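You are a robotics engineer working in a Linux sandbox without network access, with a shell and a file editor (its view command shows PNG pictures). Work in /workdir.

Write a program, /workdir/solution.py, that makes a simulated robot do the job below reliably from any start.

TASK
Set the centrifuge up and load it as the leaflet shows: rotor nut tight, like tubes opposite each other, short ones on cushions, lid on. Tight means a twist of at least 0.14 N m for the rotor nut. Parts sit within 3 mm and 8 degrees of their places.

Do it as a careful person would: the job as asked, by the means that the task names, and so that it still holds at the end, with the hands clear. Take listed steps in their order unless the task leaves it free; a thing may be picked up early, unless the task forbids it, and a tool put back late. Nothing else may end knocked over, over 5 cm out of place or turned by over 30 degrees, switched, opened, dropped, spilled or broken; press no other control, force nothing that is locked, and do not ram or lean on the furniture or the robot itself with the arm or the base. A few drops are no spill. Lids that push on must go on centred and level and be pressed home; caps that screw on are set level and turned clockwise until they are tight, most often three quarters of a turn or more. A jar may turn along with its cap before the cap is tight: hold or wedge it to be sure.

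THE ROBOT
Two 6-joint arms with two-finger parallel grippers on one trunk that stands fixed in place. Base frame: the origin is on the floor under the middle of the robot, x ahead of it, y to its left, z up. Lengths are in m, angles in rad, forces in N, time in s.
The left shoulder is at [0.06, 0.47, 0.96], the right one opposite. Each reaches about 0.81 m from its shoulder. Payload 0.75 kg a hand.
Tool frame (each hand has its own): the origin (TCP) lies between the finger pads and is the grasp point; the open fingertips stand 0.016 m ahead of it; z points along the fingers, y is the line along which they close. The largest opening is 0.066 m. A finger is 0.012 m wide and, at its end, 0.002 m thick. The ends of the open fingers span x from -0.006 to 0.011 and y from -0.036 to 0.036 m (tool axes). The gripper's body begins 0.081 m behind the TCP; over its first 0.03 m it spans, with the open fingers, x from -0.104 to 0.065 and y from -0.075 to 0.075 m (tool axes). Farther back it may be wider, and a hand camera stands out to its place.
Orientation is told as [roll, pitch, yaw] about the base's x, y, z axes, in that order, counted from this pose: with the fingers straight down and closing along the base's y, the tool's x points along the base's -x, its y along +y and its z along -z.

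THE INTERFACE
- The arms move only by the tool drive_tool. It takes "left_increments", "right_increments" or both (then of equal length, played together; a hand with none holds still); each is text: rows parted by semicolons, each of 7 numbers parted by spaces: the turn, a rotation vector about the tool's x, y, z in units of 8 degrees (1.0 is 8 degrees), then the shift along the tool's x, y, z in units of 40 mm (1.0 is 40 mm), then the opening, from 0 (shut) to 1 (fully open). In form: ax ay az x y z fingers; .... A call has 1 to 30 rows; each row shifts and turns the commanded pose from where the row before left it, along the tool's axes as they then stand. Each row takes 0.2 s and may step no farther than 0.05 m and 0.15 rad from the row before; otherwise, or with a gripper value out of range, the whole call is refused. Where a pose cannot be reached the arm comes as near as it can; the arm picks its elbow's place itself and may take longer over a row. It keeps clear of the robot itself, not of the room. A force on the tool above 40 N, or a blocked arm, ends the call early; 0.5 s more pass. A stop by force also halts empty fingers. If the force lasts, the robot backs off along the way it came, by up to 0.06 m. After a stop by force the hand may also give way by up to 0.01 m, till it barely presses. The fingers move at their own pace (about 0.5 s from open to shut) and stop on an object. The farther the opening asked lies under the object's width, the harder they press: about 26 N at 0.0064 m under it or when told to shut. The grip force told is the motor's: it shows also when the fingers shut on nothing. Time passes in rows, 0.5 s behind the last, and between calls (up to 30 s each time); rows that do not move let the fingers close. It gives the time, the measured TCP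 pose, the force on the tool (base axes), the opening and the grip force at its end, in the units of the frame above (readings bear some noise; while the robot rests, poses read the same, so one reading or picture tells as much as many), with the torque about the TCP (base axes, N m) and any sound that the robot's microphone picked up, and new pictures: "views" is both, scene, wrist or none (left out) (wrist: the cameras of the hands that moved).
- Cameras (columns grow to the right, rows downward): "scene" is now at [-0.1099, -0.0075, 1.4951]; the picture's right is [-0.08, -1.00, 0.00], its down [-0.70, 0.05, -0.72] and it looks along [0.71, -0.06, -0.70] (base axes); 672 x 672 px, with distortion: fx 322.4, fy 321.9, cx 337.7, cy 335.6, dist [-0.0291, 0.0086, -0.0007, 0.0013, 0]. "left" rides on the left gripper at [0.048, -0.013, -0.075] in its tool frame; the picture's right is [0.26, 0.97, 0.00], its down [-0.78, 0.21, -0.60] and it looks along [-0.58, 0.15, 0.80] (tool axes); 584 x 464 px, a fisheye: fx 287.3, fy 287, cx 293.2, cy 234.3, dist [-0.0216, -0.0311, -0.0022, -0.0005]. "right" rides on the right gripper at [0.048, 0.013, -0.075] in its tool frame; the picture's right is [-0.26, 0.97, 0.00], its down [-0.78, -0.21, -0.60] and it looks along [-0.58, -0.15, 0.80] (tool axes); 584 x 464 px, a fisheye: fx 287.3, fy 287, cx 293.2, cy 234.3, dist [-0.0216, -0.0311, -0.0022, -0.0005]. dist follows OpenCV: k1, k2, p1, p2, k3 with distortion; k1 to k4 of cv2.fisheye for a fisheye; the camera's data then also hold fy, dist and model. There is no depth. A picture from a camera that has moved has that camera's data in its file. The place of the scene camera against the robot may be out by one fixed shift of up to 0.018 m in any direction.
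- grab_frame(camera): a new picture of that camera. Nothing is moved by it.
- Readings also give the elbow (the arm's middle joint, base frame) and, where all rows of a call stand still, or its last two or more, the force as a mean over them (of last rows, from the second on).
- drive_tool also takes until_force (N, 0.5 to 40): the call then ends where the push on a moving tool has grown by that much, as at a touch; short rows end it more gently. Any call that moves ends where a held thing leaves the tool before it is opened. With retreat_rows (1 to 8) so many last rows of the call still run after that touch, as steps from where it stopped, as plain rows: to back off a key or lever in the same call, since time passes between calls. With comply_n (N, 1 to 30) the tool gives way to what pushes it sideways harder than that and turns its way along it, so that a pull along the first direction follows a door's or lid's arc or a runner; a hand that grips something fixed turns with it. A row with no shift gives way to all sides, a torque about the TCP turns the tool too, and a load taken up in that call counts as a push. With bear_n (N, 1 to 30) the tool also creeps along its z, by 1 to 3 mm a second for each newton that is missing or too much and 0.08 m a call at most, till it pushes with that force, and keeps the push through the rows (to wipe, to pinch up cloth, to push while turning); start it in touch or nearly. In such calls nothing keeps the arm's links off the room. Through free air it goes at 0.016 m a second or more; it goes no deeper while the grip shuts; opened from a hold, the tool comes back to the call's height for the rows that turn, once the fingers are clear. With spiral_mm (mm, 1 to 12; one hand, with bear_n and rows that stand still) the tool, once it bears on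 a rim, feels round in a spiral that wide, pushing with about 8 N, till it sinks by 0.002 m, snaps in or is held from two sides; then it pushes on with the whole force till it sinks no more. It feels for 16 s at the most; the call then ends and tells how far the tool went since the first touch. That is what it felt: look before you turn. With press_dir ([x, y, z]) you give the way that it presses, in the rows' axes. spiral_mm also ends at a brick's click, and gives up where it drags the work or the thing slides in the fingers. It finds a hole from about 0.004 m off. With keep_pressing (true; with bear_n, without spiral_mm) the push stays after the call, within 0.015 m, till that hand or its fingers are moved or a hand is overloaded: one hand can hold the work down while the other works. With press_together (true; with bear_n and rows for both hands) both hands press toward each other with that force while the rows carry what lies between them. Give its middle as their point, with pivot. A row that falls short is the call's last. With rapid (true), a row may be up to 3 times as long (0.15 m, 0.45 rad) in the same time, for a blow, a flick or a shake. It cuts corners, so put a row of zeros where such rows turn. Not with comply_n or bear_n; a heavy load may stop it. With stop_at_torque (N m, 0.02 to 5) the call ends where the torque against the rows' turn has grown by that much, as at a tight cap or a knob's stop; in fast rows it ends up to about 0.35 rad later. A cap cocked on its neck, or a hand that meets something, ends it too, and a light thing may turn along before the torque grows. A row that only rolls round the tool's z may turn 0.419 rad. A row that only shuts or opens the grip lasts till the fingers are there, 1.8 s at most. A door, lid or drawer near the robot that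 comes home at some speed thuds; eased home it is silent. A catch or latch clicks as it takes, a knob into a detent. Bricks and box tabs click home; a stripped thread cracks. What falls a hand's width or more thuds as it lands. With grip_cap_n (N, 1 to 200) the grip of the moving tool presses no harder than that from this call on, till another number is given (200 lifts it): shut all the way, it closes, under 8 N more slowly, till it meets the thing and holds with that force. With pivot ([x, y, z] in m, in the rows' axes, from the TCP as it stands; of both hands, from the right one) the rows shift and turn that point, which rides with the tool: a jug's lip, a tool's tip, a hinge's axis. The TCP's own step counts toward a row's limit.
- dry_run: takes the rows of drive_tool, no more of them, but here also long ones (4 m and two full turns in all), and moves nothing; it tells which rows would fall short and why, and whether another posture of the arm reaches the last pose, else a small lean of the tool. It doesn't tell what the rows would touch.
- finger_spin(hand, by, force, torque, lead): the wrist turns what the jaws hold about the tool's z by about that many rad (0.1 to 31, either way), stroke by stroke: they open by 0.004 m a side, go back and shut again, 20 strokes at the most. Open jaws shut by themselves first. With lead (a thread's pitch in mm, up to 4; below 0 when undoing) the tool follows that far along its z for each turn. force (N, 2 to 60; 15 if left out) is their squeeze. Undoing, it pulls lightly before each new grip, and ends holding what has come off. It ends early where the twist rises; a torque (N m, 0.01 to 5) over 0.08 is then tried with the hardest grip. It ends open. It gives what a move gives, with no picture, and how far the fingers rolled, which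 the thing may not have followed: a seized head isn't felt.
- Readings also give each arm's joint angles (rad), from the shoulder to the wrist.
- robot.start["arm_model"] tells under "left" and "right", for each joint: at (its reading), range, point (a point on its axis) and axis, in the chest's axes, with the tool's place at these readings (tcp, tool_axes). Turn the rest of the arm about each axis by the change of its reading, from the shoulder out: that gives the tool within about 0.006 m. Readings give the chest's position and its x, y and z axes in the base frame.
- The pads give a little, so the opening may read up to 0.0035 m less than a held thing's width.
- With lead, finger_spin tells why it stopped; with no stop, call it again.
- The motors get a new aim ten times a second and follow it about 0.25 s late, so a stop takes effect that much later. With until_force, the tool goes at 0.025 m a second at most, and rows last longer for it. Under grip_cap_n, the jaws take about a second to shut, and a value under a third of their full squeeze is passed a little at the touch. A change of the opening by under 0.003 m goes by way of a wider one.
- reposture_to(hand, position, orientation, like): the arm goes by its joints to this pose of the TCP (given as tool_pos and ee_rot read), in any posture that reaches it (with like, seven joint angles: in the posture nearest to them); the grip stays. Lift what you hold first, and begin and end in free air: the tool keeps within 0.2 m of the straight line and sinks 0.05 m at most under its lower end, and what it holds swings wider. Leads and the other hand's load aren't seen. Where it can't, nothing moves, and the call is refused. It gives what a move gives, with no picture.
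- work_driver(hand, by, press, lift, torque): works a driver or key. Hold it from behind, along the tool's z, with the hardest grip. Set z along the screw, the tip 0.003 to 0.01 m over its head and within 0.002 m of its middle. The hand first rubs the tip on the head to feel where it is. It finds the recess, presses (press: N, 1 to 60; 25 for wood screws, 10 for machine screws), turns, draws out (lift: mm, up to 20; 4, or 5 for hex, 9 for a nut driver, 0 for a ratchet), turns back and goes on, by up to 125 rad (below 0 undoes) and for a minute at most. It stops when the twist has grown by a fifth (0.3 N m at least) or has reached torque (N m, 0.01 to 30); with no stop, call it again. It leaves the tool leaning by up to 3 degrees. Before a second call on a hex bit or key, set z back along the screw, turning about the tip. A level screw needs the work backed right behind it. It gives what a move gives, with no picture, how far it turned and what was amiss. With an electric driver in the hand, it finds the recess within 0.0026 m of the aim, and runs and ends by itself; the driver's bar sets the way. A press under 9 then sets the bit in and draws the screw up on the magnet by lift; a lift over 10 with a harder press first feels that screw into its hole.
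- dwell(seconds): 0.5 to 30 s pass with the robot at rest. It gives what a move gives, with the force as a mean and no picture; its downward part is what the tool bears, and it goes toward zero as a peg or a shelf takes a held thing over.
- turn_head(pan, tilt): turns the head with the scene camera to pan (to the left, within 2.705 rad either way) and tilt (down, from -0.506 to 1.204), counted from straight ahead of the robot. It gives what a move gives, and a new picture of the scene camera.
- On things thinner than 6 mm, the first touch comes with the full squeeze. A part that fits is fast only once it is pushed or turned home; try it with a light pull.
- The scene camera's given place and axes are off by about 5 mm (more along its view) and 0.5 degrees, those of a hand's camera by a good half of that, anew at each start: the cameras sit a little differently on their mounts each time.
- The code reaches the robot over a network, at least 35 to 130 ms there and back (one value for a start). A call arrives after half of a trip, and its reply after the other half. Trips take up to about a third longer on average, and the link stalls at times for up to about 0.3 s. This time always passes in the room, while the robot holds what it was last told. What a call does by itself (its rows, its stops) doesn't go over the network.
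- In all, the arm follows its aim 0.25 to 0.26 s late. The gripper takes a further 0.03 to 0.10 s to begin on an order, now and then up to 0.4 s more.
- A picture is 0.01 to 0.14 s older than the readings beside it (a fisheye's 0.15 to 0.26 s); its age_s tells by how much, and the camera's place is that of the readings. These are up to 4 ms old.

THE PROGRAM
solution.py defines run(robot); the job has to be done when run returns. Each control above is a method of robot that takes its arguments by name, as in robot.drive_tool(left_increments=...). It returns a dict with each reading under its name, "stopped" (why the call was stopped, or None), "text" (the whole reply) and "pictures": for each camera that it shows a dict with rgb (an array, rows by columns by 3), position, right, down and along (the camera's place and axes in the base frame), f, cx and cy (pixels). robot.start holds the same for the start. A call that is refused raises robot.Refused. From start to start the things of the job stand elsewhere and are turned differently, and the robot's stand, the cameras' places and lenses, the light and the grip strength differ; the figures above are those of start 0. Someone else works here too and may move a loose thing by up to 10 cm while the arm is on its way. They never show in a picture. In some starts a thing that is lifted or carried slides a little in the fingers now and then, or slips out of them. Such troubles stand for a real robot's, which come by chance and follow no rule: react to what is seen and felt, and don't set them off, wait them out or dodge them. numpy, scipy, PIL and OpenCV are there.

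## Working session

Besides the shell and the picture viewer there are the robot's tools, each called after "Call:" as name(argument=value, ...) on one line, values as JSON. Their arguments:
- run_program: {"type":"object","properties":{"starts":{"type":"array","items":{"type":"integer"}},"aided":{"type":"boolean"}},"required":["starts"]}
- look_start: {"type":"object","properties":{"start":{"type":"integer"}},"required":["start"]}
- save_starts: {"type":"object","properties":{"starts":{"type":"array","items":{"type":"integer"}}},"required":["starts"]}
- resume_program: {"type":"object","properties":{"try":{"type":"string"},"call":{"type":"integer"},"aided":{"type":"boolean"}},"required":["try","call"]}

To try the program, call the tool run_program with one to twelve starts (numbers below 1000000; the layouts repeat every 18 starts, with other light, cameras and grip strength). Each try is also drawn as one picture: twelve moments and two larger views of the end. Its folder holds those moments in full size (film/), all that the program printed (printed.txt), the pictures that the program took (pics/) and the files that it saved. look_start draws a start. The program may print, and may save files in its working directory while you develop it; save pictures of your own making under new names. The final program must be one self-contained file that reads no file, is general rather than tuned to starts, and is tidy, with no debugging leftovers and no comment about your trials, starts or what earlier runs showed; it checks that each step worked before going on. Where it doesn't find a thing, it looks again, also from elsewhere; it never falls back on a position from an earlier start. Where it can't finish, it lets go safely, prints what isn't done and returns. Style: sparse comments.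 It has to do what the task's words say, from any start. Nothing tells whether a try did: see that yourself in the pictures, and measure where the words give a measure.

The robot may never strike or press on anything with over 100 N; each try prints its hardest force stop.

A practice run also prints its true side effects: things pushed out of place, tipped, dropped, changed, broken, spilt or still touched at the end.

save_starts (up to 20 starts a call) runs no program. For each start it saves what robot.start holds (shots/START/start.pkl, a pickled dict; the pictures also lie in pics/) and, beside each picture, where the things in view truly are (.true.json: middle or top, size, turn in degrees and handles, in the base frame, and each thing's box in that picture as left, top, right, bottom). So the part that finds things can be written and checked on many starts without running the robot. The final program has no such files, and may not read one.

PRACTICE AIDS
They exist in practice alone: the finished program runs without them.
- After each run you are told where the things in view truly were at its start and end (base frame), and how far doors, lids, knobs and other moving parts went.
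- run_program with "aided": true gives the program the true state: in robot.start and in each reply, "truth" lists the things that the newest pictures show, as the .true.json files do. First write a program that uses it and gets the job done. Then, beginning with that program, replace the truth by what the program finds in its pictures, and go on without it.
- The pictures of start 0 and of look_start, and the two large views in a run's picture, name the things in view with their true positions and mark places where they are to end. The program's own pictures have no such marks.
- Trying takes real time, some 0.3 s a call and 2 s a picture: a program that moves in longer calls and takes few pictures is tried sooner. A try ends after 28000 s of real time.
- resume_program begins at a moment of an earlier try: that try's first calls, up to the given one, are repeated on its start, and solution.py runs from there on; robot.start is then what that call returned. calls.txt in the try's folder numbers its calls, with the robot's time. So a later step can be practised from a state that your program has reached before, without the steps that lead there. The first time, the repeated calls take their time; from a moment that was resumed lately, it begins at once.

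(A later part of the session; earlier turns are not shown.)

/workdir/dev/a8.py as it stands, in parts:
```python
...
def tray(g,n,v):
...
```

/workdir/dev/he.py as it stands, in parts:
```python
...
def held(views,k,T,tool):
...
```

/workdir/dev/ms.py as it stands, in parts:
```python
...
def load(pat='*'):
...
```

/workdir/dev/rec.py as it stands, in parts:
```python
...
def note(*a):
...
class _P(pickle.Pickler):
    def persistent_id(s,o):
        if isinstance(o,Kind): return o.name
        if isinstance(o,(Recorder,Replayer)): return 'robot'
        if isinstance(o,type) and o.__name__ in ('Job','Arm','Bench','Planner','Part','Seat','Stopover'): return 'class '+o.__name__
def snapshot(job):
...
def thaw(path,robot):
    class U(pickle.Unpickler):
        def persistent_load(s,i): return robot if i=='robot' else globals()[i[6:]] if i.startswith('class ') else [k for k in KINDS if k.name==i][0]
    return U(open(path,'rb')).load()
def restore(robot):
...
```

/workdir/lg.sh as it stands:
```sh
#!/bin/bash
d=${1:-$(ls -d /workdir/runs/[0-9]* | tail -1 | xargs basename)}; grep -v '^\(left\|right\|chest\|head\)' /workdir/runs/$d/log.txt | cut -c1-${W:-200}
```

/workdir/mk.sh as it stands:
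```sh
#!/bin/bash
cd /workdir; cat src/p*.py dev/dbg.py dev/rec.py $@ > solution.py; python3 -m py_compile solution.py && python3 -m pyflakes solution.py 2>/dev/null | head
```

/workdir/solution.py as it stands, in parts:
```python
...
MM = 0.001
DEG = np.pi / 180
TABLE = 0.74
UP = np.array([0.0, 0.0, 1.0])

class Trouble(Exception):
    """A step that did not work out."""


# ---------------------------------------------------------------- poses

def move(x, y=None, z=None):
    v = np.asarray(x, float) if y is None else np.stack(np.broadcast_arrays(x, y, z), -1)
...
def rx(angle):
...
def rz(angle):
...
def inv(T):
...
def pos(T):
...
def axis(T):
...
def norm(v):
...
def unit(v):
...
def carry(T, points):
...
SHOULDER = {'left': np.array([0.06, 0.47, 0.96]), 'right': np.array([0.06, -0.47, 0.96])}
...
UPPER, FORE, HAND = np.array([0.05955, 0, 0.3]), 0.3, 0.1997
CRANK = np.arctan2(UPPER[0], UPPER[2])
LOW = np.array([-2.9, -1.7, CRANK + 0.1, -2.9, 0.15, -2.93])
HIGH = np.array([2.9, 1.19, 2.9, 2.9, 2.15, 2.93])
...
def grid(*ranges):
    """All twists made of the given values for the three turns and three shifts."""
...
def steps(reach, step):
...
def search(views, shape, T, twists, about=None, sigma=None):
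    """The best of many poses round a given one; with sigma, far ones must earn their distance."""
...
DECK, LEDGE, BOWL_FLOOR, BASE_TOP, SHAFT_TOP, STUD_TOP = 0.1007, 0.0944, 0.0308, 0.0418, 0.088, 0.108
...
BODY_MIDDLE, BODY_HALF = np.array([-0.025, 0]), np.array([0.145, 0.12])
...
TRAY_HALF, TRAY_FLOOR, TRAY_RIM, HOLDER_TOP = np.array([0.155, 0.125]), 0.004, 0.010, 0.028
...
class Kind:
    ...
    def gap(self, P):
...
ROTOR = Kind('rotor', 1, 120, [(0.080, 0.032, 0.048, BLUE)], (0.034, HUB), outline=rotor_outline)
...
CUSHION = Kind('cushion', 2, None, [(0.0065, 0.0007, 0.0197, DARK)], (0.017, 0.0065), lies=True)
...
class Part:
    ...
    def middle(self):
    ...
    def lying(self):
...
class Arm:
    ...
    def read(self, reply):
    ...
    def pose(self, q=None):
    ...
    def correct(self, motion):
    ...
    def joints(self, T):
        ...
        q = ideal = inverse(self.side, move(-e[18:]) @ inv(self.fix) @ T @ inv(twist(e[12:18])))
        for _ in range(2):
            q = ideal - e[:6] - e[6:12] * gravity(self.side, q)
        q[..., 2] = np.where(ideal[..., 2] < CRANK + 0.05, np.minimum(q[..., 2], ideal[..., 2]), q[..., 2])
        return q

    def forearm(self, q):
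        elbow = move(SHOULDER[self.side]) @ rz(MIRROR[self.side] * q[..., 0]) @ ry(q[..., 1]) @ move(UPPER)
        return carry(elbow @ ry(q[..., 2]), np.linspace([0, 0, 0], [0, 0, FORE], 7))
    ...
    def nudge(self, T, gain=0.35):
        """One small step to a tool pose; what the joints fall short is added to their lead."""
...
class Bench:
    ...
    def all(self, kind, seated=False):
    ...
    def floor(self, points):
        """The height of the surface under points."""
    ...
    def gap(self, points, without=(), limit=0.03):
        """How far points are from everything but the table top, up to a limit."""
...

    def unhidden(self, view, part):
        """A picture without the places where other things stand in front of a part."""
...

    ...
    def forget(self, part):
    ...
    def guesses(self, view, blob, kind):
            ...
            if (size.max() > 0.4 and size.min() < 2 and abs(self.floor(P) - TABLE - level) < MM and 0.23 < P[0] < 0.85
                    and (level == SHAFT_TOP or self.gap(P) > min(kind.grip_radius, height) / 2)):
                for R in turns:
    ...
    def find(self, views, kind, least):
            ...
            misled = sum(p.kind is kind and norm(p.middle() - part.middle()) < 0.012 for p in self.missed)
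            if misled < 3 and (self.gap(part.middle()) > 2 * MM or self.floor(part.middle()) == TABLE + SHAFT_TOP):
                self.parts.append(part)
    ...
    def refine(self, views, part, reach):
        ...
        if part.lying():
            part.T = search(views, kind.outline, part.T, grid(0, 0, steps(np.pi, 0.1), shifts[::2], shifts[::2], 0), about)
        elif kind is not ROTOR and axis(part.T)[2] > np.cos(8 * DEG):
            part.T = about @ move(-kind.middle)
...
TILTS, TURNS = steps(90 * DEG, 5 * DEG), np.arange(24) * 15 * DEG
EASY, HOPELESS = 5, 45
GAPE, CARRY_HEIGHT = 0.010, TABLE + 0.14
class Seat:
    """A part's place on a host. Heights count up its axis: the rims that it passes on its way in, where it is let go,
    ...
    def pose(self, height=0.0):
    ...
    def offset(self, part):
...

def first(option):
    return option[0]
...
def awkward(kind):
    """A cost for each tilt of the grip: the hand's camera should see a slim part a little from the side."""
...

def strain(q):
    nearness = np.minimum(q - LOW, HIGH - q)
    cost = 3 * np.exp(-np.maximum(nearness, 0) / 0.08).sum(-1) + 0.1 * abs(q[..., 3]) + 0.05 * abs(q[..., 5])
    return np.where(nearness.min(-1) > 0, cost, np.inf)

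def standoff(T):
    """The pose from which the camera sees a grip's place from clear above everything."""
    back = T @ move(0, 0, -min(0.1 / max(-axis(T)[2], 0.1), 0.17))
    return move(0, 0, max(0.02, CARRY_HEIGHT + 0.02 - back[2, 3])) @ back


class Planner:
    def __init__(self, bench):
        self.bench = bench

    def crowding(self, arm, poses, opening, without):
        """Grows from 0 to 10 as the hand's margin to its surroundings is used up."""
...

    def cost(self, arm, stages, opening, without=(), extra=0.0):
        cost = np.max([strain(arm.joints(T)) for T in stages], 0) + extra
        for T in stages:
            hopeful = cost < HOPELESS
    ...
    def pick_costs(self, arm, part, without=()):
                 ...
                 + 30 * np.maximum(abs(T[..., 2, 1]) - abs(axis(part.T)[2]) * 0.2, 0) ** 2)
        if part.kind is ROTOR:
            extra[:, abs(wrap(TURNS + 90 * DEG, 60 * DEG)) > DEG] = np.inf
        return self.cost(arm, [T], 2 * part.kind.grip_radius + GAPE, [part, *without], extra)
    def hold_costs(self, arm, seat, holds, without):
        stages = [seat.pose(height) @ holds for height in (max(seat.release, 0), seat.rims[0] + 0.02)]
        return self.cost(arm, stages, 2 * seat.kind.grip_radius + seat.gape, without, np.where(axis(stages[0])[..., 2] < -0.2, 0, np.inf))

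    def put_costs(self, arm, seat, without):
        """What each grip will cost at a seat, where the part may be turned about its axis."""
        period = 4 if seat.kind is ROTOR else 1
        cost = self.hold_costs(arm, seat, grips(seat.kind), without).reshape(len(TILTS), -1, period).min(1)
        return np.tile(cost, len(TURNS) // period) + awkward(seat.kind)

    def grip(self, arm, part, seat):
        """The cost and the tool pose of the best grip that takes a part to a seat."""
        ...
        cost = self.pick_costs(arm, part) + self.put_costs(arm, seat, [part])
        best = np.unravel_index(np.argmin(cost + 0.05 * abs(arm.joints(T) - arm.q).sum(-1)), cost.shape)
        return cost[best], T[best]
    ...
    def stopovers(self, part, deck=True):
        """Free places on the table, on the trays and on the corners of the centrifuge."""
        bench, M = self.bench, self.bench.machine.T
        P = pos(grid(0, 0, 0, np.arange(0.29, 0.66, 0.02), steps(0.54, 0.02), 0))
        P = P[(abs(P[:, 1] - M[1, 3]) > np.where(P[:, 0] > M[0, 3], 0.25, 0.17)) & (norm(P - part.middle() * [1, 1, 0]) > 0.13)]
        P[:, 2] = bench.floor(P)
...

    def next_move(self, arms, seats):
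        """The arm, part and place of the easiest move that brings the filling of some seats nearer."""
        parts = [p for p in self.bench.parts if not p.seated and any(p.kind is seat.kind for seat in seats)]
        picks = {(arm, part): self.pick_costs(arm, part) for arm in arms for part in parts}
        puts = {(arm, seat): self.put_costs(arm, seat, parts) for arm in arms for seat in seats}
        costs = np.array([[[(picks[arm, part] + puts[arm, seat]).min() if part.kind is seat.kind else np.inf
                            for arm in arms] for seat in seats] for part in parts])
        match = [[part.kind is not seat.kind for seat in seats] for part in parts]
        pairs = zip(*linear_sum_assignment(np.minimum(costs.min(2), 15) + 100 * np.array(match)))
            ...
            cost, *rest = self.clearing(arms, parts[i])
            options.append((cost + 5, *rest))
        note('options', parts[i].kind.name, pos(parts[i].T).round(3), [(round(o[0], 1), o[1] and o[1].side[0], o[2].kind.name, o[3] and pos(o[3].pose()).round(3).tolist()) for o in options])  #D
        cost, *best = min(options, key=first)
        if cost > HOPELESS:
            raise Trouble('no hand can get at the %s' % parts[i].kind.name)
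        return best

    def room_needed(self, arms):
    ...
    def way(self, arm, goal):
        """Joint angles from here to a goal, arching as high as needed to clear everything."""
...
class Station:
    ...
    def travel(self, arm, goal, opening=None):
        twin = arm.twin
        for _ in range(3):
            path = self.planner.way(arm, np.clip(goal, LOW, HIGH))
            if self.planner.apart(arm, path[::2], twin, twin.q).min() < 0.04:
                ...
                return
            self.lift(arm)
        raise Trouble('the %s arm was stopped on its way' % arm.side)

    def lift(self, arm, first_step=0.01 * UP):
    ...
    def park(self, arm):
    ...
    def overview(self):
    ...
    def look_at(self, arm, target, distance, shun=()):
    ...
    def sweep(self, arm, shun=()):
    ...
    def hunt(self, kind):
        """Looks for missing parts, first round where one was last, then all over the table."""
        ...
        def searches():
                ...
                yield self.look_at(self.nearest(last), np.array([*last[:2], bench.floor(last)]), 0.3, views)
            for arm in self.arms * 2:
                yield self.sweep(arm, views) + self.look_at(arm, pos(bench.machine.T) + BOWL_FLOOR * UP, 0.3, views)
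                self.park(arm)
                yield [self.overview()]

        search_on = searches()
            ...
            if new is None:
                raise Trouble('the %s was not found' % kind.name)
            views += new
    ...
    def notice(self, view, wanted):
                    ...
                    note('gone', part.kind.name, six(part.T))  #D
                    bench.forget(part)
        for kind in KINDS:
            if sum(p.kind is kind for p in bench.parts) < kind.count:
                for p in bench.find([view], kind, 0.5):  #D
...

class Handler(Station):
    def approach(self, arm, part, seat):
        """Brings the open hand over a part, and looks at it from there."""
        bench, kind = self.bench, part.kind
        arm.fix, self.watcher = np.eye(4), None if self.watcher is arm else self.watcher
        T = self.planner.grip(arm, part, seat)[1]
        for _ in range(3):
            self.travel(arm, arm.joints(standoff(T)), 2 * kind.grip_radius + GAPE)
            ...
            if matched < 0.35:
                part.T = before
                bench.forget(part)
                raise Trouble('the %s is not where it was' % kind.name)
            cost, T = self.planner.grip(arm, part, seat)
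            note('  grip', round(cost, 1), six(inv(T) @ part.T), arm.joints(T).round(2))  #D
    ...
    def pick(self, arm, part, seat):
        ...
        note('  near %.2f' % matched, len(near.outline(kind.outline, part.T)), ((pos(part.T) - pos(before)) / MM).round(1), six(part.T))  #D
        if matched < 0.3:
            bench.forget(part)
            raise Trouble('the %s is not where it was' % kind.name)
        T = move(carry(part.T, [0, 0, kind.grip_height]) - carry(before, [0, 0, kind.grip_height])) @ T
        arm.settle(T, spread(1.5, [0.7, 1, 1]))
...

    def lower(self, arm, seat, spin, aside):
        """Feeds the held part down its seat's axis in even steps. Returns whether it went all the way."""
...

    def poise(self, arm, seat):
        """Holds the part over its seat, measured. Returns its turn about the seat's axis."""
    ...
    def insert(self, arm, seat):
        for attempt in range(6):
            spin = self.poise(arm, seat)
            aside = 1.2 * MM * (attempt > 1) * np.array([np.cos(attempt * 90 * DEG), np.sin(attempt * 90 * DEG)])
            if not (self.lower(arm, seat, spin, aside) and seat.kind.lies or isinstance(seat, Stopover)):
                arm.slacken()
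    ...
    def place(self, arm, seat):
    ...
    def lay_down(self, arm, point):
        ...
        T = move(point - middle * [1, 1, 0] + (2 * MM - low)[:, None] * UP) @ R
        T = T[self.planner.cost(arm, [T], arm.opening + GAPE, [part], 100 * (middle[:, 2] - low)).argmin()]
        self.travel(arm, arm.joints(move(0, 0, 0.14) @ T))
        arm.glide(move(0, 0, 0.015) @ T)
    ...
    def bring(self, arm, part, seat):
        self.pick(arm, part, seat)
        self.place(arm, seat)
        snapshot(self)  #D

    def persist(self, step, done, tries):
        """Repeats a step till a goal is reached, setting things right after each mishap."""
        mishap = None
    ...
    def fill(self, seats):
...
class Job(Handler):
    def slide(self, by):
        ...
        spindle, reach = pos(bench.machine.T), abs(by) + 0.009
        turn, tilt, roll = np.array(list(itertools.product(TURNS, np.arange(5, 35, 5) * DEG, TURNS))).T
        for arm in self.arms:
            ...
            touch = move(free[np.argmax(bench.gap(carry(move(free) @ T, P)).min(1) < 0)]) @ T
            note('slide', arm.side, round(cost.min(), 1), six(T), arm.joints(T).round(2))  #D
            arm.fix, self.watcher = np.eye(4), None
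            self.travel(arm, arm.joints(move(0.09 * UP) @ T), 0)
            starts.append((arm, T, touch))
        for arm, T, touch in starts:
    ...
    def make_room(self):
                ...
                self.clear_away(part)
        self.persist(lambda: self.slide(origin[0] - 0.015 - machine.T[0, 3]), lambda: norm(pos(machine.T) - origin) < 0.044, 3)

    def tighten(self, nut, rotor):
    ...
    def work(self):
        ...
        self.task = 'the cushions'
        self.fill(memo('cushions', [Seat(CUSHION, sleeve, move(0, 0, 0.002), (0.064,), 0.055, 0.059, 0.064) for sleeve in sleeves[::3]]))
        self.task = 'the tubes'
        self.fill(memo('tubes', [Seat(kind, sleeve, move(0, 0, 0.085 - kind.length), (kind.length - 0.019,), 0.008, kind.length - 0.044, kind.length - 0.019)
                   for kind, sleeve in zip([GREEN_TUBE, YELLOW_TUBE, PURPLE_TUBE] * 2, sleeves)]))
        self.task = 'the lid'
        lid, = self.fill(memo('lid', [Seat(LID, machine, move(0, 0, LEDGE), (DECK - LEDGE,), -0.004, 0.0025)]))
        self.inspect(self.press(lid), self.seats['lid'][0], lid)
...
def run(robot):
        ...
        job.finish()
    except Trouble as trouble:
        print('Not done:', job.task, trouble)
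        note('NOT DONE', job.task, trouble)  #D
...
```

View /workdir/v/a.png

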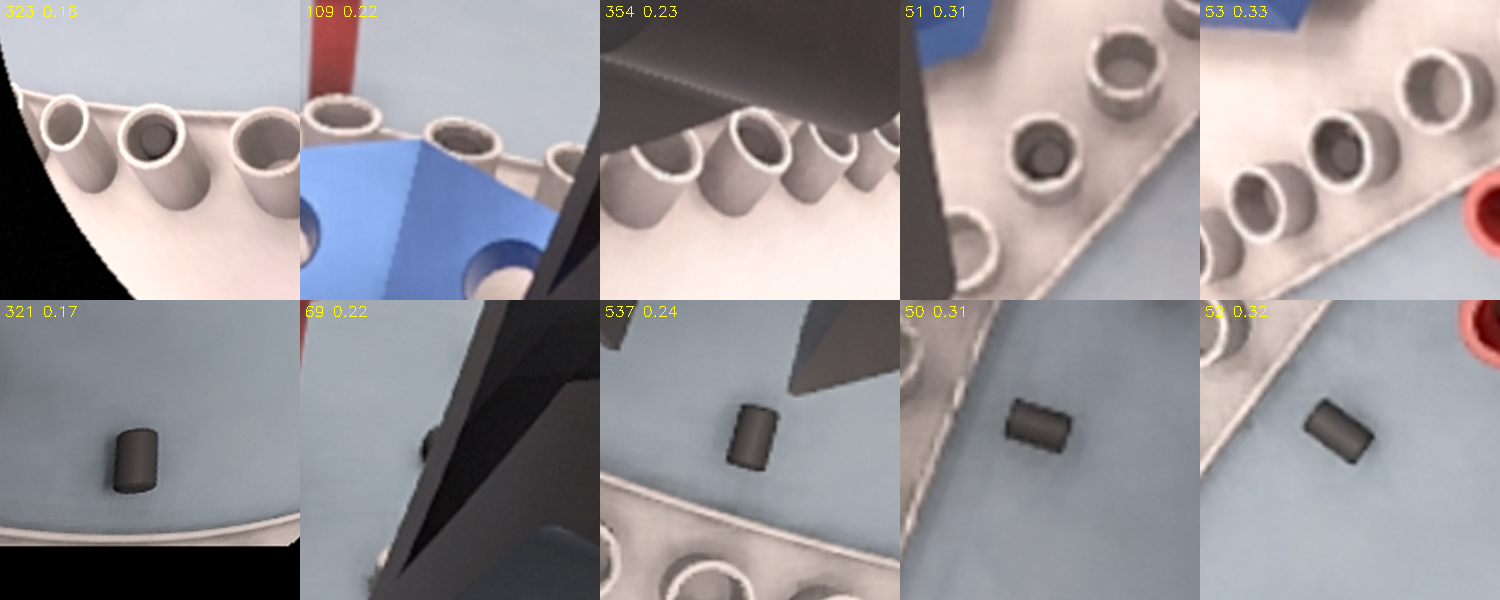

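```bash
cd /workdir; for r in 37 45 51 52; do echo == $r; ./lg.sh 030_start$r | grep -E ' (room|slide|relocate|machine|options|TROUBLE|NOT|TEXT) ' | sed 's/np.float64//g' | head -12 | cut -c1-210; done; for r in 41 43 45 51 52; do echo == $r; ./lg.sh 030_start$r | sed -n '/options lid/,$p' | grep -E 'held|after|blocked|TROUBLE|pressed' | sed 's/.*to seat/ts/' | cut -c1-110; done
```

```text
== 37
 58  256 machine [   0.     0.     3.3  453.8 -135.7  740. ] [array([-0.1, -2.2,  0.2]), array([0.1, 2.2, 0.2])]
 58  262 room [('sleeve', [27.9, 6.7, 5.5, 1.2]), ('damper ring', [9.9, 9.9, 9.9, 9.9, 9.9, 9.9])]
 58  265 slide left 4.3 [126.  -96.7  21.4 422.8 -77.6 819.3] [0.89 1.06 0.7  0.36 1.07 2.66]
 59  296 slide right 2.1 [-139.   -80.3   -7.3  422.9 -192.5  820.3] [0.5  0.52 1.71 0.46 0.89 2.32]
 91  358 relocate 1.0 [  0.3  -0.1   2.  -51.9   5.3  -0.4]
116  436 slide left inf [  0.  175.    0.  434.3 -83.3 822.2] [ 0.98  1.28 -1.66 -0.02  1.63  1.02]
117  443 slide right 2.3 [-118.  -118.   -43.2  429.  -191.6  818.8] [0.54 0.41 2.   0.78 0.39 1.44]
119  453 TEXT left stopped in row 6 (left hand): the force on the tool passed its limit at 40 N (the readings are from after the stop); the commanded pose is now the measured one ['stops so far: 1, th
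139  480 TEXT left stopped (left hand): the force on the tool passed its limit at 41 N (the readings are from after the stop); the commanded pose is now the measured one ['stops so far: 2, the hardest
148  502 relocate 0.11 [ -1.2   1.6   8.7 -46.3   4.4  -1.4]
150  510 relocate 0.99 [ 0.2  0.1  0.8 -2.8  4.3 -0.2]
150  510 slide left inf [  0.  175.    0.  431.1 -79.3 822.2] [ 0.98  1.28 -1.48 -0.02  1.63  1.02]
== 45
 59  314 machine [   0.     0.     3.2  433.  -137.7  740. ] [array([ 0. , -2. ,  1.5]), array([-0. ,  2. ,  0.6])]
 59  320 room [('damper ring', [87.0, 63.7, 18.3, 4.1, 4.0]), ('rotor nut', [23.3, 9.7, 4.8, 0.9])]
 59  322 slide left 4.0 [126.  -96.7  21.4 402.1 -79.6 819.3] [0.93 1.   0.82 0.36 0.97 2.65]
 60  345 slide right 2.1 [-139.   -80.3   -7.3  402.1 -194.6  820.3] [0.51 0.47 1.81 0.47 0.85 2.35]
 92  401 relocate 1.0 [  0.2  -0.1   3.1 -51.3   7.2  -0.3]
132  521 slide left 3.6 [ 118.  -118.    43.2  408.8  -75.   818.8] [0.99 0.88 1.09 0.1  0.64 2.54]
133  529 slide right 2.3 [-142.5  -82.3  -31.6  407.3 -190.5  819.3] [0.58 0.37 2.02 0.51 0.43 2.29]
167  587 relocate 1.0 [ 0.1 -0.   0.1 24.8 -5.5 -0.4]
167  588 options damper ring [ 0.65 -0.52  0.74] [((0.3), 'r', 'damper ring', [0.407, -0.136, 0.782])]
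202  664 options rotor [0.44 0.19 0.74] [((1.3), 'l', 'rotor', [0.407, -0.136, 0.792])]
239  745 options rotor nut [ 0.53 -0.5   0.74] [((0.1), 'r', 'rotor nut', [0.406, -0.136, 0.839])]
382 1221 options sleeve [0.34 0.08 0.74] [((0.1), 'r', 'sleeve', [0.481, -0.169, 0.778])]
== 51
 58  308 machine [  0.    0.    0.1 463.6 -28.  740. ] [array([-0. , -1.4, -0.2]), array([ 0. ,  1.4, -0.6])]
 58  311 room [('damper ring', [77.1, 62.4, 68.8, 42.6, 30.8, 6.1, 3.0])]
 58  315 slide left 2.6 [139.  -80.3   7.3 432.8  28.9 820.3] [0.75 0.82 1.13 0.39 1.06 2.65]
 59  340 slide right 2.2 [-139.   -80.3   -7.3  432.8  -84.8  820.3] [0.68 0.7  1.38 0.44 0.95 2.56]
 99  412 relocate 1.0 [  0.3   0.    4.1 -90.7   4.5  -0.2]
123  488 slide left 2.2 [ 118.  -118.    43.2  400.3   34.6  818.8] [0.86 0.59 1.65 0.26 0.42 2.2 ]
124  495 slide right 2.4 [-118.  -118.   -43.2  400.3  -82.   818.8] [0.8  0.5  1.82 0.43 0.33 2.03]
162  552 TEXT left stopped (left hand): the arm was blocked (hand on something outside); the commanded pose is now the measured one ['stops so far: 1', 'stopped (left hand): the arm was blocked (hand 
171  572 relocate 1.0 [ 0.2 -0.1  0.8 48.1 -2.7 -0.5]
171  573 options damper ring [ 0.49 -0.52  0.74] [((0.1), 'r', 'damper ring', [0.421, -0.023, 0.782])]
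208  651 options rotor [0.38 0.44 0.74] [((0.4), 'l', 'rotor', [0.421, -0.023, 0.792])]
241  726 options rotor nut [0.28 0.32 0.74] [((0.5), 'l', 'rotor nut', [0.421, -0.023, 0.839])]
== 52
 57  302 machine [  0.    0.    0.1 442.7 -28.5 740. ] [array([ 0. ,  1.5, -1.2]), array([-0. , -1.5, -1.2])]
 57  309 room [('damper ring', [108.2, 90.4, 74.8, 31.4, 10.0, 2.5]), ('green tube', [30.9, 16.7, 3.8])]
 57  318 slide left 2.4 [139.  -80.3   7.3 411.9  28.3 820.3] [0.8  0.79 1.21 0.32 1.01 2.62]
 58  349 slide right 2.3 [-139.   -80.3   -7.3  411.9  -85.4  820.3] [0.72 0.67 1.44 0.39 0.92 2.57]
 96  412 relocate 1.0 [ -1.6  -1.6   3.5 -77.5   1.4   0.3]
141  558 slide left 2.2 [ 118.  -118.    43.2  392.5   31.1  818.8] [0.9  0.6  1.64 0.16 0.41 2.2 ]
142  564 slide right 2.4 [-118.  -118.   -43.2  392.5  -85.6  818.8] [0.82 0.49 1.83 0.36 0.33 2.05]
185  629 relocate 0.99 [-0.  -0.1  1.4 59.1 -3.8 -0.4]
185  630 options damper ring [0.39 0.54 0.74] [((0.5), 'l', 'damper ring', [0.424, -0.027, 0.782])]
222  713 options rotor [0.44 0.28 0.75] [((0.3), 'l', 'rotor', [0.424, -0.027, 0.792])]
257  782 options rotor nut [0.66 0.23 0.74] [((1.8), 'l', 'rotor nut', [0.424, -0.027, 0.839])]
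414 1315 options sleeve [0.63 0.4  0.74] [((0.2), 'l', 'sleeve', [0.358, -0.073, 0.778])]
== 41
ts [-0.5 -0.2 29.5 -0.2 -1.6 23.1]
ts [-0.3  0.1 30.  -0.8 -0.   2.6]
1021 3253 blocked 0
ts [-1.2 -1.5 30.2  2.6  0.1 22.2]
ts [ 0.5 -2.6 29.5  3.   1.8  2.4]
1040 3324   after 0.37 [135, 156] [-0.4 -0.4 -0.   0.8  0.2  8. ] [0.31 0.59 7.98]
1040 3324 TROUBLE the lid does not sit right
ts [ 1.2 -1.3 -0.5  2.   3.3 17.4]
ts [ 1.  -2.  -0.4  3.4  1.1  2.4]
1067 3412   after 0.39 [134, 160] [ 0.3  0.2  0.  -0.9  0.2  9.2] [-0.76 -0.15  9.2 ]
1067 3412 TROUBLE the lid does not sit right
ts [ 1.2 -1.6 -0.3  2.3  2.3 15.1]
ts [ 0.3 -1.1 -0.1  2.3 -0.4  5.1]
1088 3476 blocked 0
ts [-0.4  0.8 -0.2  0.7  2.1 28.5]
ts [-0.4  0.7 -0.  -0.4 -0.1  3.4]
1101 3520 blocked 1
ts [-1.9 -0.2  0.2  0.7 -2.5 22.8]
ts [ 0.9 -0.7 -0.3  1.1  1.6 -1.6]
1120 3590   after 0.63 [136, 164] [ 0.9 -0.7  0.   1.1  1.7 -1.8] [ 0.37  0.76 -1.77]
1131 3647 pressed [-0.2 -1.8  0.2 -4.  -0.2 -4.1] [1.5 1.5 0.8]
1134 3657   after 0.59 [136, 177] [ 0.6 -1.5  0.   1.5  0.9 -2.2] [-0.12  0.3  -2.18]
== 43
ts [-0.1 -0.2 30.3 -1.  -0.5 25.1]
ts [ 0.1 -1.3 29.8  1.1 -0.1 -1.1]
822 2439   after 0.62 [132, 183] [ 0.2 -0.3  0.   0.1 -0.4 -1.4] [-0.19 -0.6  -1.43]
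832 2490 pressed [-0.1 -0.4  0.  -2.2 -0.5 -3.6] [-2.2  2.3 -0.8]
834 2495   after 0.72 [137] [-1.5 -0.9 -0.   1.  -1.7 -2.2] [ 0.04 -0.08 -2.18]
== 45
ts [-0.2  0.  30.1  0.8 -0.7 29. ]
ts [-0.  -0.  30.  -0.9 -0.6  2.5]
1051 3035 blocked 0
ts [-0.6  1.1 30.   0.8 -1.  27.6]
ts [-0.1  0.1 29.8 -0.1 -0.5 -1.6]
1072 3107   after 0.64 [132, 158] [-0.2  0.1 -0.   0.  -0.4 -1.9] [ 0.18 -0.19 -1.86]
1083 3167 pressed [-0.  -1.5  0.2 -3.8 -0.2 -4.2] [-0.4  0.7  1. ]
1086 3175   after 0.63 [135, 179] [ 0.1  0.   0.   0.6 -0.1 -1.7] [ 0.6  -0.16 -1.67]
== 51
ts [-0.5 -0.6 14.7  2.4 -0.9 27.7]
ts [-0.1 -1.3 14.6  1.1 -0.9 -0.9]
918 2746   after 0.63 [131, 175] [ 0.5 -1.2  0.   0.9 -0.3 -1.1] [-0.42 -0.81 -1.08]
927 2788 pressed [-0.3 -1.3  0.2 -6.   0.1 -3.6] [-2.  -3.6 -1.5]
930 2794   after 0.62 [132, 193] [ 0.4 -1.4  0.   1.4  0.8 -1.8] [-0.01  0.43 -1.84]
== 52
883 2607 TROUBLE the lid is not where it was
ts [-0.   0.2 29.8 -0.3  1.1 26.5]
ts [ 0.3  0.8 29.8  0.2 -0.6  3. ]
910 2678 blocked 0
ts [-2.   1.1 30.4  0.8 -2.5 22.7]
ts [-0.4 -0.2 30.   0.9 -0.3 -1.3]
930 2739   after 0.65 [134, 182] [-0.4  0.1 -0.   0.7 -0.2 -1.3] [ 0.76  0.21 -1.34]
941 2798 pressed [-0.3 -2.3  0.2 -6.2  0.2 -3.5] [ 0.9  1.6 -0.2]
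944 2806   after 0.65 [138, 200] [ 0.3 -1.1 -0.   1.6  0.8 -1.4] [ 0.5   0.44 -1.37]
```

```bash
cd /workdir; cp -r src src_030; python3 - <<'E'
import re
def sub(f,a,b,n=1):
    s=open(f).read(); assert s.count(a)>=1,(f,a); assert n==0 or s.count(a)==n,(f,a,s.count(a)); open(f,'w').write(s.replace(a,b))
p1,p3,p4,p5,p6,p7,p8,p9=['src/'+x+'.py' for x in 'p1_geom p3_things p4_arm p5_bench p6_plan p7_see p8_job p9_job'.split()]
sub(p1,'''class Trouble(Exception):
    """A step that did not work out."""
''','''class Trouble(Exception):
    """A step that did not work out."""


class Missing(Exception):
    """A thing that no search has turned up."""
''')
# ---- planner
sub(p6,'''def strain(q):
    nearness = np.minimum(q - LOW, HIGH - q)
    cost = 3 * np.exp(-np.maximum(nearness, 0) / 0.08).sum(-1) + 0.1 * abs(q[..., 3]) + 0.05 * abs(q[..., 5])
''','''def strain(q, care=1.0):
    """The cost of a posture. With more care it shuns the stretched arm, which steers badly."""
    nearness, spare_reach = np.minimum(q - LOW, HIGH - q), 2 * FORE * (1 - np.cos((q[..., 2] - CRANK) / 2))
    cost = (3 * np.exp(-np.maximum(nearness, 0) / 0.08).sum(-1) + care * np.exp(-spare_reach / 0.009)
            + 0.1 * abs(q[..., 3]) + 0.05 * abs(q[..., 5]))
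''')
sub(p6,'''    back = T @ move(0, 0, -min(0.1 / max(-axis(T)[2], 0.1), 0.17))
    return move(0, 0, max(0.02, CARRY_HEIGHT + 0.02 - back[2, 3])) @ back
''','''    back = T @ move(0, 0, -0.1 / np.maximum(-axis(T)[..., 2], 0.6))
    return move(0, 0, np.maximum(0.02, CARRY_HEIGHT + 0.02 - back[..., 2, 3])) @ back
''')
sub(p6,'''        self.bench = bench

''','''        self.bench, self.failed = bench, []

''')
sub(p6,'''    def cost(self, arm, stages, opening, without=(), extra=0.0):
        cost = np.max([strain(arm.joints(T)) for T in stages], 0) + extra
''','''    def cost(self, arm, stages, opening, without=(), extra=0.0, care=1.0):
        cost = np.max([strain(arm.joints(T), care) for T in stages], 0) + extra
''')
sub(p6,'''        if part.kind is ROTOR:
            extra[:, abs''','''        for view in (move(0, 0, 0.028) @ T, standoff(T)):
            extra += 5 * self.bench.shaded(part.middle(), pos(view @ arm.mount))
        for failed in self.failed:
            extra += 3 * np.exp(-(norm(pos(T @ arm.mount) - pos(failed @ arm.mount)) / 0.04) ** 2)
        if part.kind is ROTOR:
            extra[:, abs''')
sub(p6,'''        return self.cost(arm, stages, 2 * seat.kind.grip_radius + seat.gape, without, np.where(axis(stages[0])[..., 2] < -0.2, 0, np.inf))
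''','''        upturned = np.where(axis(stages[0])[..., 2] < -0.2, 0, np.inf)
        return self.cost(arm, stages, 2 * seat.kind.grip_radius + seat.gape, without, upturned, 10)
''')
sub(p6,'''        period = 4 if seat.kind is ROTOR else 1
''','''        if isinstance(seat, Bed):
            return awkward(seat.kind) * 0.1
        period = 4 if seat.kind is ROTOR else 1
''')
sub(p6,'''def first(option):''','''class Bed(Stopover):
    """A place to lay a fallen part down on, turned so that it can be taken by its top."""


def first(option):''')
sub(p6,'''    def grip(self, arm, part, seat):''','''    def grip(self, arm, part, seat, inertia=0.05):''')
sub(p6,'''np.argmin(cost + 0.05 * abs(arm.joints(T) - arm.q).sum(-1)), cost.shape)''','''np.argmin(cost + inertia * abs(arm.joints(T) - arm.q).sum(-1)), cost.shape)''')
sub(p6,'''        P = pos(grid(0, 0, 0, np.arange(0.29, 0.66, 0.02), steps(0.54, 0.02), 0))
''','''        front = max(tray[0, 3] for tray in bench.trays) - TRAY_HALF[0]
        P = pos(grid(0, 0, 0, front + np.arange(0.01, 0.37, 0.02), M[1, 3] + steps(0.52, 0.02), 0))
''')
sub(p6,'''    def next_move(self, arms, seats):
        """The arm, part and place of the easiest move that brings the filling of some seats nearer."""
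        parts = [p for p in self.bench.parts if not p.seated and any(p.kind is seat.kind for seat in seats)]
        picks = {(arm, part): self.pick_costs(arm, part) for arm in arms for part in parts}
        puts = {(arm, seat): self.put_costs(arm, seat, parts) for arm in arms for seat in seats}
        costs = np.array([[[(picks[arm, part] + puts[arm, seat]).min() if part.kind is seat.kind else np.inf
                            for arm in arms] for seat in seats] for part in parts])
''','''    def turning(self, arms, part):
        """The best move that takes a fallen part from above and lays it down handier."""
        cost, arm = min(((self.pick_costs(arm, part).min(), arm) for arm in arms), key=first)
        points = [pos(place.pose()) for place in self.stopovers(part, False)]
        if not points:
            return np.inf, None, part, None
        room = self.bench.gap(np.array(points) + 0.008 * UP, [part], 0.07)
        return cost, arm, part, Bed(part.kind, points[np.argmin(0.1 * norm(points - SHOULDER[arm.side]) - room)])

    def face(self, arms, cushion):
        """Either end of a fallen cushion may count as its top."""
        ends = [cushion.T, cushion.T @ move(0, 0, CUSHION.length) @ rx(np.pi)]
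        costs = [min((self.pick_costs(arm, Part(CUSHION, T), [cushion]) + awkward(CUSHION))[abs(TILTS) < 1.1].min() for arm in arms) for T in ends]
        cushion.T = ends[np.argmin(costs)]

    def tables(self, arms, seats):
        """The loose parts for some seats, the cost by part, seat and arm, and the cost of each grip at the seats."""
        parts = [p for p in self.bench.parts if not p.seated and any(p.kind is seat.kind for seat in seats)]
        for cushion in (p for p in parts if p.kind is CUSHION and p.lying()):
            self.face(arms, cushion)
        picks = {(arm, part): self.pick_costs(arm, part) for arm in arms for part in parts}
        puts = {(arm, seat): self.put_costs(arm, seat, parts) for arm in arms for seat in seats}
        return parts, np.array([[[(picks[arm, part] + puts[arm, seat]).min() if part.kind is seat.kind else np.inf
                                  for arm in arms] for seat in seats] for part in parts]), puts

    def easiest_pair(self, arms, seats):
        """Which two opposite seats are filled most easily."""
        _, costs, puts = self.tables(arms, seats)
        relayed = np.array([min(puts[arm, seat].min() for arm in arms) for seat in seats]) + 3
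        costs = np.minimum(costs.min(2), relayed) ** 2
        note('pairs', costs ** 0.5)  #D
        return int(np.argmin(np.minimum(costs[0, :3] + costs[-1, 3:], costs[-1, :3] + costs[0, 3:])))

    def next_move(self, arms, seats):
        """The arm, part and place of the easiest move that brings the filling of some seats nearer."""
        parts, costs, puts = self.tables(arms, seats)
''')
sub(p6,'''            options.append((cost + 5, *rest))
''','''            options.append((cost + 5, *rest))
            if parts[i].lying():
                cost, *rest = self.turning(arms, parts[i])
                options.append((cost + 9, *rest))
''')
sub(p6,'''        if cost > HOPELESS:
            raise Trouble('no hand can get at the %s' % parts[i].kind.name)
        return best''','''        if cost > HOPELESS:
            self.bench.forget(parts[i])
            raise Trouble('no hand can get at the %s' % parts[i].kind.name)
        return best''')
# ---- bench
sub(p5,'''    def unhidden(self, view, part):''','''    def shaded(self, point, eyes):
        """Whether the centrifuge's casing hides a point on the table from each of some places."""
        share = np.clip((TABLE + DECK - point[2]) / np.maximum(eyes[..., 2:] - point[2], MM), 0, 1)
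        crossing = carry(inv(self.machine.T), point + share * (eyes - point))[..., :2]
        return (abs(crossing - BODY_MIDDLE) < BODY_HALF).all(-1) & (self.floor(point) < TABLE + TRAY_RIM)

    def unhidden(self, view, part):''')
sub(p5,'''                    and (level == SHAFT_TOP or self.gap(P) > min(kind.grip_radius, height) / 2)):''','''                    and self.gap(P, self.all(ROTOR, True)) > min(kind.grip_radius, height) / 2):''')
sub(p5,'''            if misled < 3 and (self.gap(part.middle()) > 2 * MM or self.floor(part.middle()) == TABLE + SHAFT_TOP):''','''            if misled < 3 and self.gap(part.middle(), self.all(ROTOR, True)) > 2 * MM:''')
sub(p5,'''            part.T = search(views, kind.outline, part.T, grid(0, 0, steps(np.pi, 0.1), shifts[::2], shifts[::2], 0), about)
''','''            turns = steps(1.5 if kind is CUSHION else np.pi, 0.1)
            part.T = search(views, kind.outline, part.T, grid(0, 0, turns, shifts[::2], shifts[::2], 0), about)
''')
# ---- hunt
sub(p7,'''            for arm in self.arms * 2:
                yield self.sweep(arm, views) + self.look_at(arm, pos(bench.machine.T) + BOWL_FLOOR * UP, 0.3, views)
                self.park(arm)
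                yield [self.overview()]
''','''            for _ in range(2):
                for arm in self.arms:
                    yield self.sweep(arm, views) + self.look_at(arm, pos(bench.machine.T) + BOWL_FLOOR * UP, 0.3, views)
                    self.park(arm)
                    yield [self.overview()]
                bench.missed = []
''')
sub(p7,"raise Trouble('the %s was not found' % kind.name)","raise Missing('the %s was not found' % kind.name)")
# ---- picking
sub(p8,'''        for _ in range(3):
            self.travel(arm, arm.joints(standoff(T)), 2 * kind.grip_radius + GAPE)''','''        for inertia in (0.15, 0.6, 3):
            self.travel(arm, arm.joints(standoff(T)), 2 * kind.grip_radius + GAPE)''')
sub(p8,'''                part.T = before
                bench.forget(part)
                raise Trouble('the %s is not where it was' % kind.name)
            cost, T = self.planner.grip(arm, part, seat)''','''                part.T = before
                self.miss(part, T, 'the %s is not where it was')
            cost, T = self.planner.grip(arm, part, seat, inertia)''')
sub(p8,'''        if matched < 0.3:
            bench.forget(part)
            raise Trouble('the %s is not where it was' % kind.name)
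''','''        if matched < 0.3:
            self.miss(part, T, 'the %s is not where it was')
''')
sub(p8,'''            bench.forget(part)
            raise Trouble('the fingers missed the %s' % kind.name)
''','''            self.miss(part, T, 'the fingers missed the %s')
''')
sub(p8,'''class Handler(Station):
''','''class Handler(Station):
    def miss(self, part, grip, why):
        self.bench.forget(part)
        self.planner.failed.append(grip)
        raise Trouble(why % part.kind.name)

''')
s=open(p8).read()
a=s.index('    def lower(self'); b=s.index('    def poise(self')
s=s[:a]+'''    def coax(self, arm, seat, spin):
        """Shifts and twists a part that has caught on a rim. Returns whether it came free."""
        caught = seat.offset(arm.held)[2]
        self.events = self.__dict__.get('events', int(self.bench.machine.T[0, 3] * 1e6)) + 1  #D
        for k in range(8):
            variant = (self.events + k // 4) % 3  #D
            reach = (1.0 if seat.sunk and caught < seat.sunk - 2.8 * MM else 1.7) * (1 + 0.1 * k) * MM
            aside = reach * np.array([np.cos(2.4 * k), np.sin(2.4 * k)])
            hand = spin @ rz((-1) ** k * 0.17 * (variant < 2)) @ inv(arm.hold)
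            if variant:
                arm.nudge(seat.pose() @ move(*aside, caught + 2.5 * MM) @ hand, 0)
                note('    up', (seat.offset(arm.held) / MM).round(1), (aside / MM).round(1))  #D
            stopped = arm.nudge(seat.pose() @ move(*aside, caught - 5 * MM) @ hand, 0)
            note('   coax', seat.kind.name[:3], k, 'V%d' % variant, '%.1f' % ((caught - seat.rims[-1]) / MM), (seat.offset(arm.held) / MM - [0, 0, caught / MM]).round(1), (aside / MM).round(1), arm.force)  #D
            if stopped or seat.offset(arm.held)[2] < caught - 2.5 * MM:
                return not stopped
        return False

    def lower(self, arm, seat, spin):
        """Feeds the held part down its seat's axis in even steps. Returns whether it went all the way."""
        owed, free, patience = 0.0, arm.bias, 2
        for _ in range(50):
            *off, height = seat.offset(arm.held)
            note('   lower', six(inv(seat.pose() @ spin) @ arm.held.T)[:2], (seat.offset(arm.held) / MM).round(1), arm.force, round(owed / MM))  #D
            free = arm.bias if owed < MM else free
            at_rim = height > seat.enough and any(-8 * MM < height - rim < 1.5 * MM for rim in seat.rims)
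            if height < seat.release + MM:
                break
            if owed > (2 if isinstance(seat, Stopover) and height < 3 * MM else 3.2 if at_rim else 6) * MM:
                arm.bias, owed, patience = free, 0.0, patience - 1
                if at_rim and patience >= 0 and self.coax(arm, seat, spin):
                    continue
                break
            to_rim = min((height - rim for rim in seat.rims if height > rim), default=None)
            if to_rim is None:
                step, off = 10 * MM if height < seat.rims[-1] - 6 * MM else 5 * MM, 0.5 * np.array(off)
            else:
                step, off = 5 * MM if to_rim < 4.5 * MM else (to_rim - 2.5 * MM) / np.ceil((to_rim - 2.5 * MM) / 0.007), (0, 0)
            step = min(step, height - seat.release + MM)
            if arm.nudge(seat.pose() @ move(*off, height - step) @ spin @ inv(arm.hold)):
                break
            owed = max(0, owed + 0.7 * step - height + seat.offset(arm.held)[2])
        arm.bias = free
        return seat.offset(arm.held)[2] < seat.release + MM

'''+s[b:]
open(p8,'w').write(s)
sub(p8,'''        for attempt in range(6):
            spin = self.poise(arm, seat)
            aside = 1.2 * MM * (attempt > 1) * np.array([np.cos(attempt * 90 * DEG), np.sin(attempt * 90 * DEG)])
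            if not (self.lower(arm, seat, spin, aside) and''','''        for attempt in range(4):
            spin = self.poise(arm, seat)
            if not (self.lower(arm, seat, spin) and''')
sub(p8,'''        T = T[self.planner.cost(arm, [T], arm.opening + GAPE, [part], 100 * (middle[:, 2] - low)).argmin()]
''','''        handy = axis(R @ arm.hold) @ unit((SHOULDER[arm.side] - point) * [1, 1, 0])
        T = T[self.planner.cost(arm, [T], arm.opening + GAPE, [part], 100 * (middle[:, 2] - low) - 2 * handy).argmin()]
''')
sub(p8,'''            self.lift(arm)
            places = self''','''            self.lift(arm)
            arm.correct(inv(arm.fix))
            places = self''')
sub(p8,'''        self.pick(arm, part, seat)
        self.place(arm, seat)
''','''        self.pick(arm, part, seat)
        if isinstance(seat, Bed):
            self.lay_down(arm, pos(seat.pose()))
        else:
            self.place(arm, seat)
''')
# ---- job
sub(p9,"np.arange(5, 35, 5) * DEG, TURNS))).T","np.arange(5, 60, 5) * DEG, TURNS))).T")
sub(p9,'''            note('slide', arm.side, round(cost.min(), 1), six(T), arm.joints(T).round(2))  #D
''','''            note('slide', arm.side, round(cost.min(), 1), six(T), arm.joints(T).round(2))  #D
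            if cost.min() > 3 * EASY:
                raise Trouble('the %s hand cannot shift the centrifuge' % arm.side)
''')
sub(p9,'''        self.persist(lambda: self.slide(origin[0] - 0.015 - machine.T[0, 3]), lambda: norm(pos(machine.T) - origin) < 0.044, 3)
''','''        aims = iter((0.018, 0.026, 0.033))
        self.persist(lambda: self.slide(origin[0] - next(aims) - machine.T[0, 3]), lambda: norm(pos(machine.T) - origin) < 0.041, 3)
''')
sub(p9,'''        self.fill(memo('cushions', [Seat(CUSHION, sleeve, move(0, 0, 0.002), (0.064,), 0.055, 0.059, 0.064) for sleeve in sleeves[::3]]))
''','''        seats = memo('cushions', [Seat(CUSHION, sleeve, move(0, 0, 0.002), (0.064,), 0.055, 0.059, 0.064) for sleeve in sleeves])
        if 'pair' not in self.seats:  #D
            self.hunt(CUSHION)
            self.seats['pair'] = self.planner.easiest_pair(self.arms, seats)  #D
        k = self.seats['pair']  #D
        self.fill(seats[k::3])
''')
sub(p9,"* 2, sleeves)]))","* 2, sleeves[k:] + sleeves[:k])]))")
sub(p9,"move(0, 0, LEDGE), (DECK - LEDGE,), -0.004, 0.0025)","move(0, 0, DECK - 0.008), (0.008,), -0.003, 0.002)")
sub(p9,"    except Trouble as trouble:\n        print('Not done:'","    except (Trouble, Missing) as trouble:\n        print('Not done:'")
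sub('dev/rec.py',"'Seat','Stopover')","'Seat','Stopover','Bed')")
sub('dev/rec.py',"    return U(open(path,'rb')).load()","    job=U(open(path,'rb')).load(); job.planner.__dict__.setdefault('failed',[]); return job")
E
./mk.sh; python3 dev/und.py solution.py
```

```text
(no output)
```

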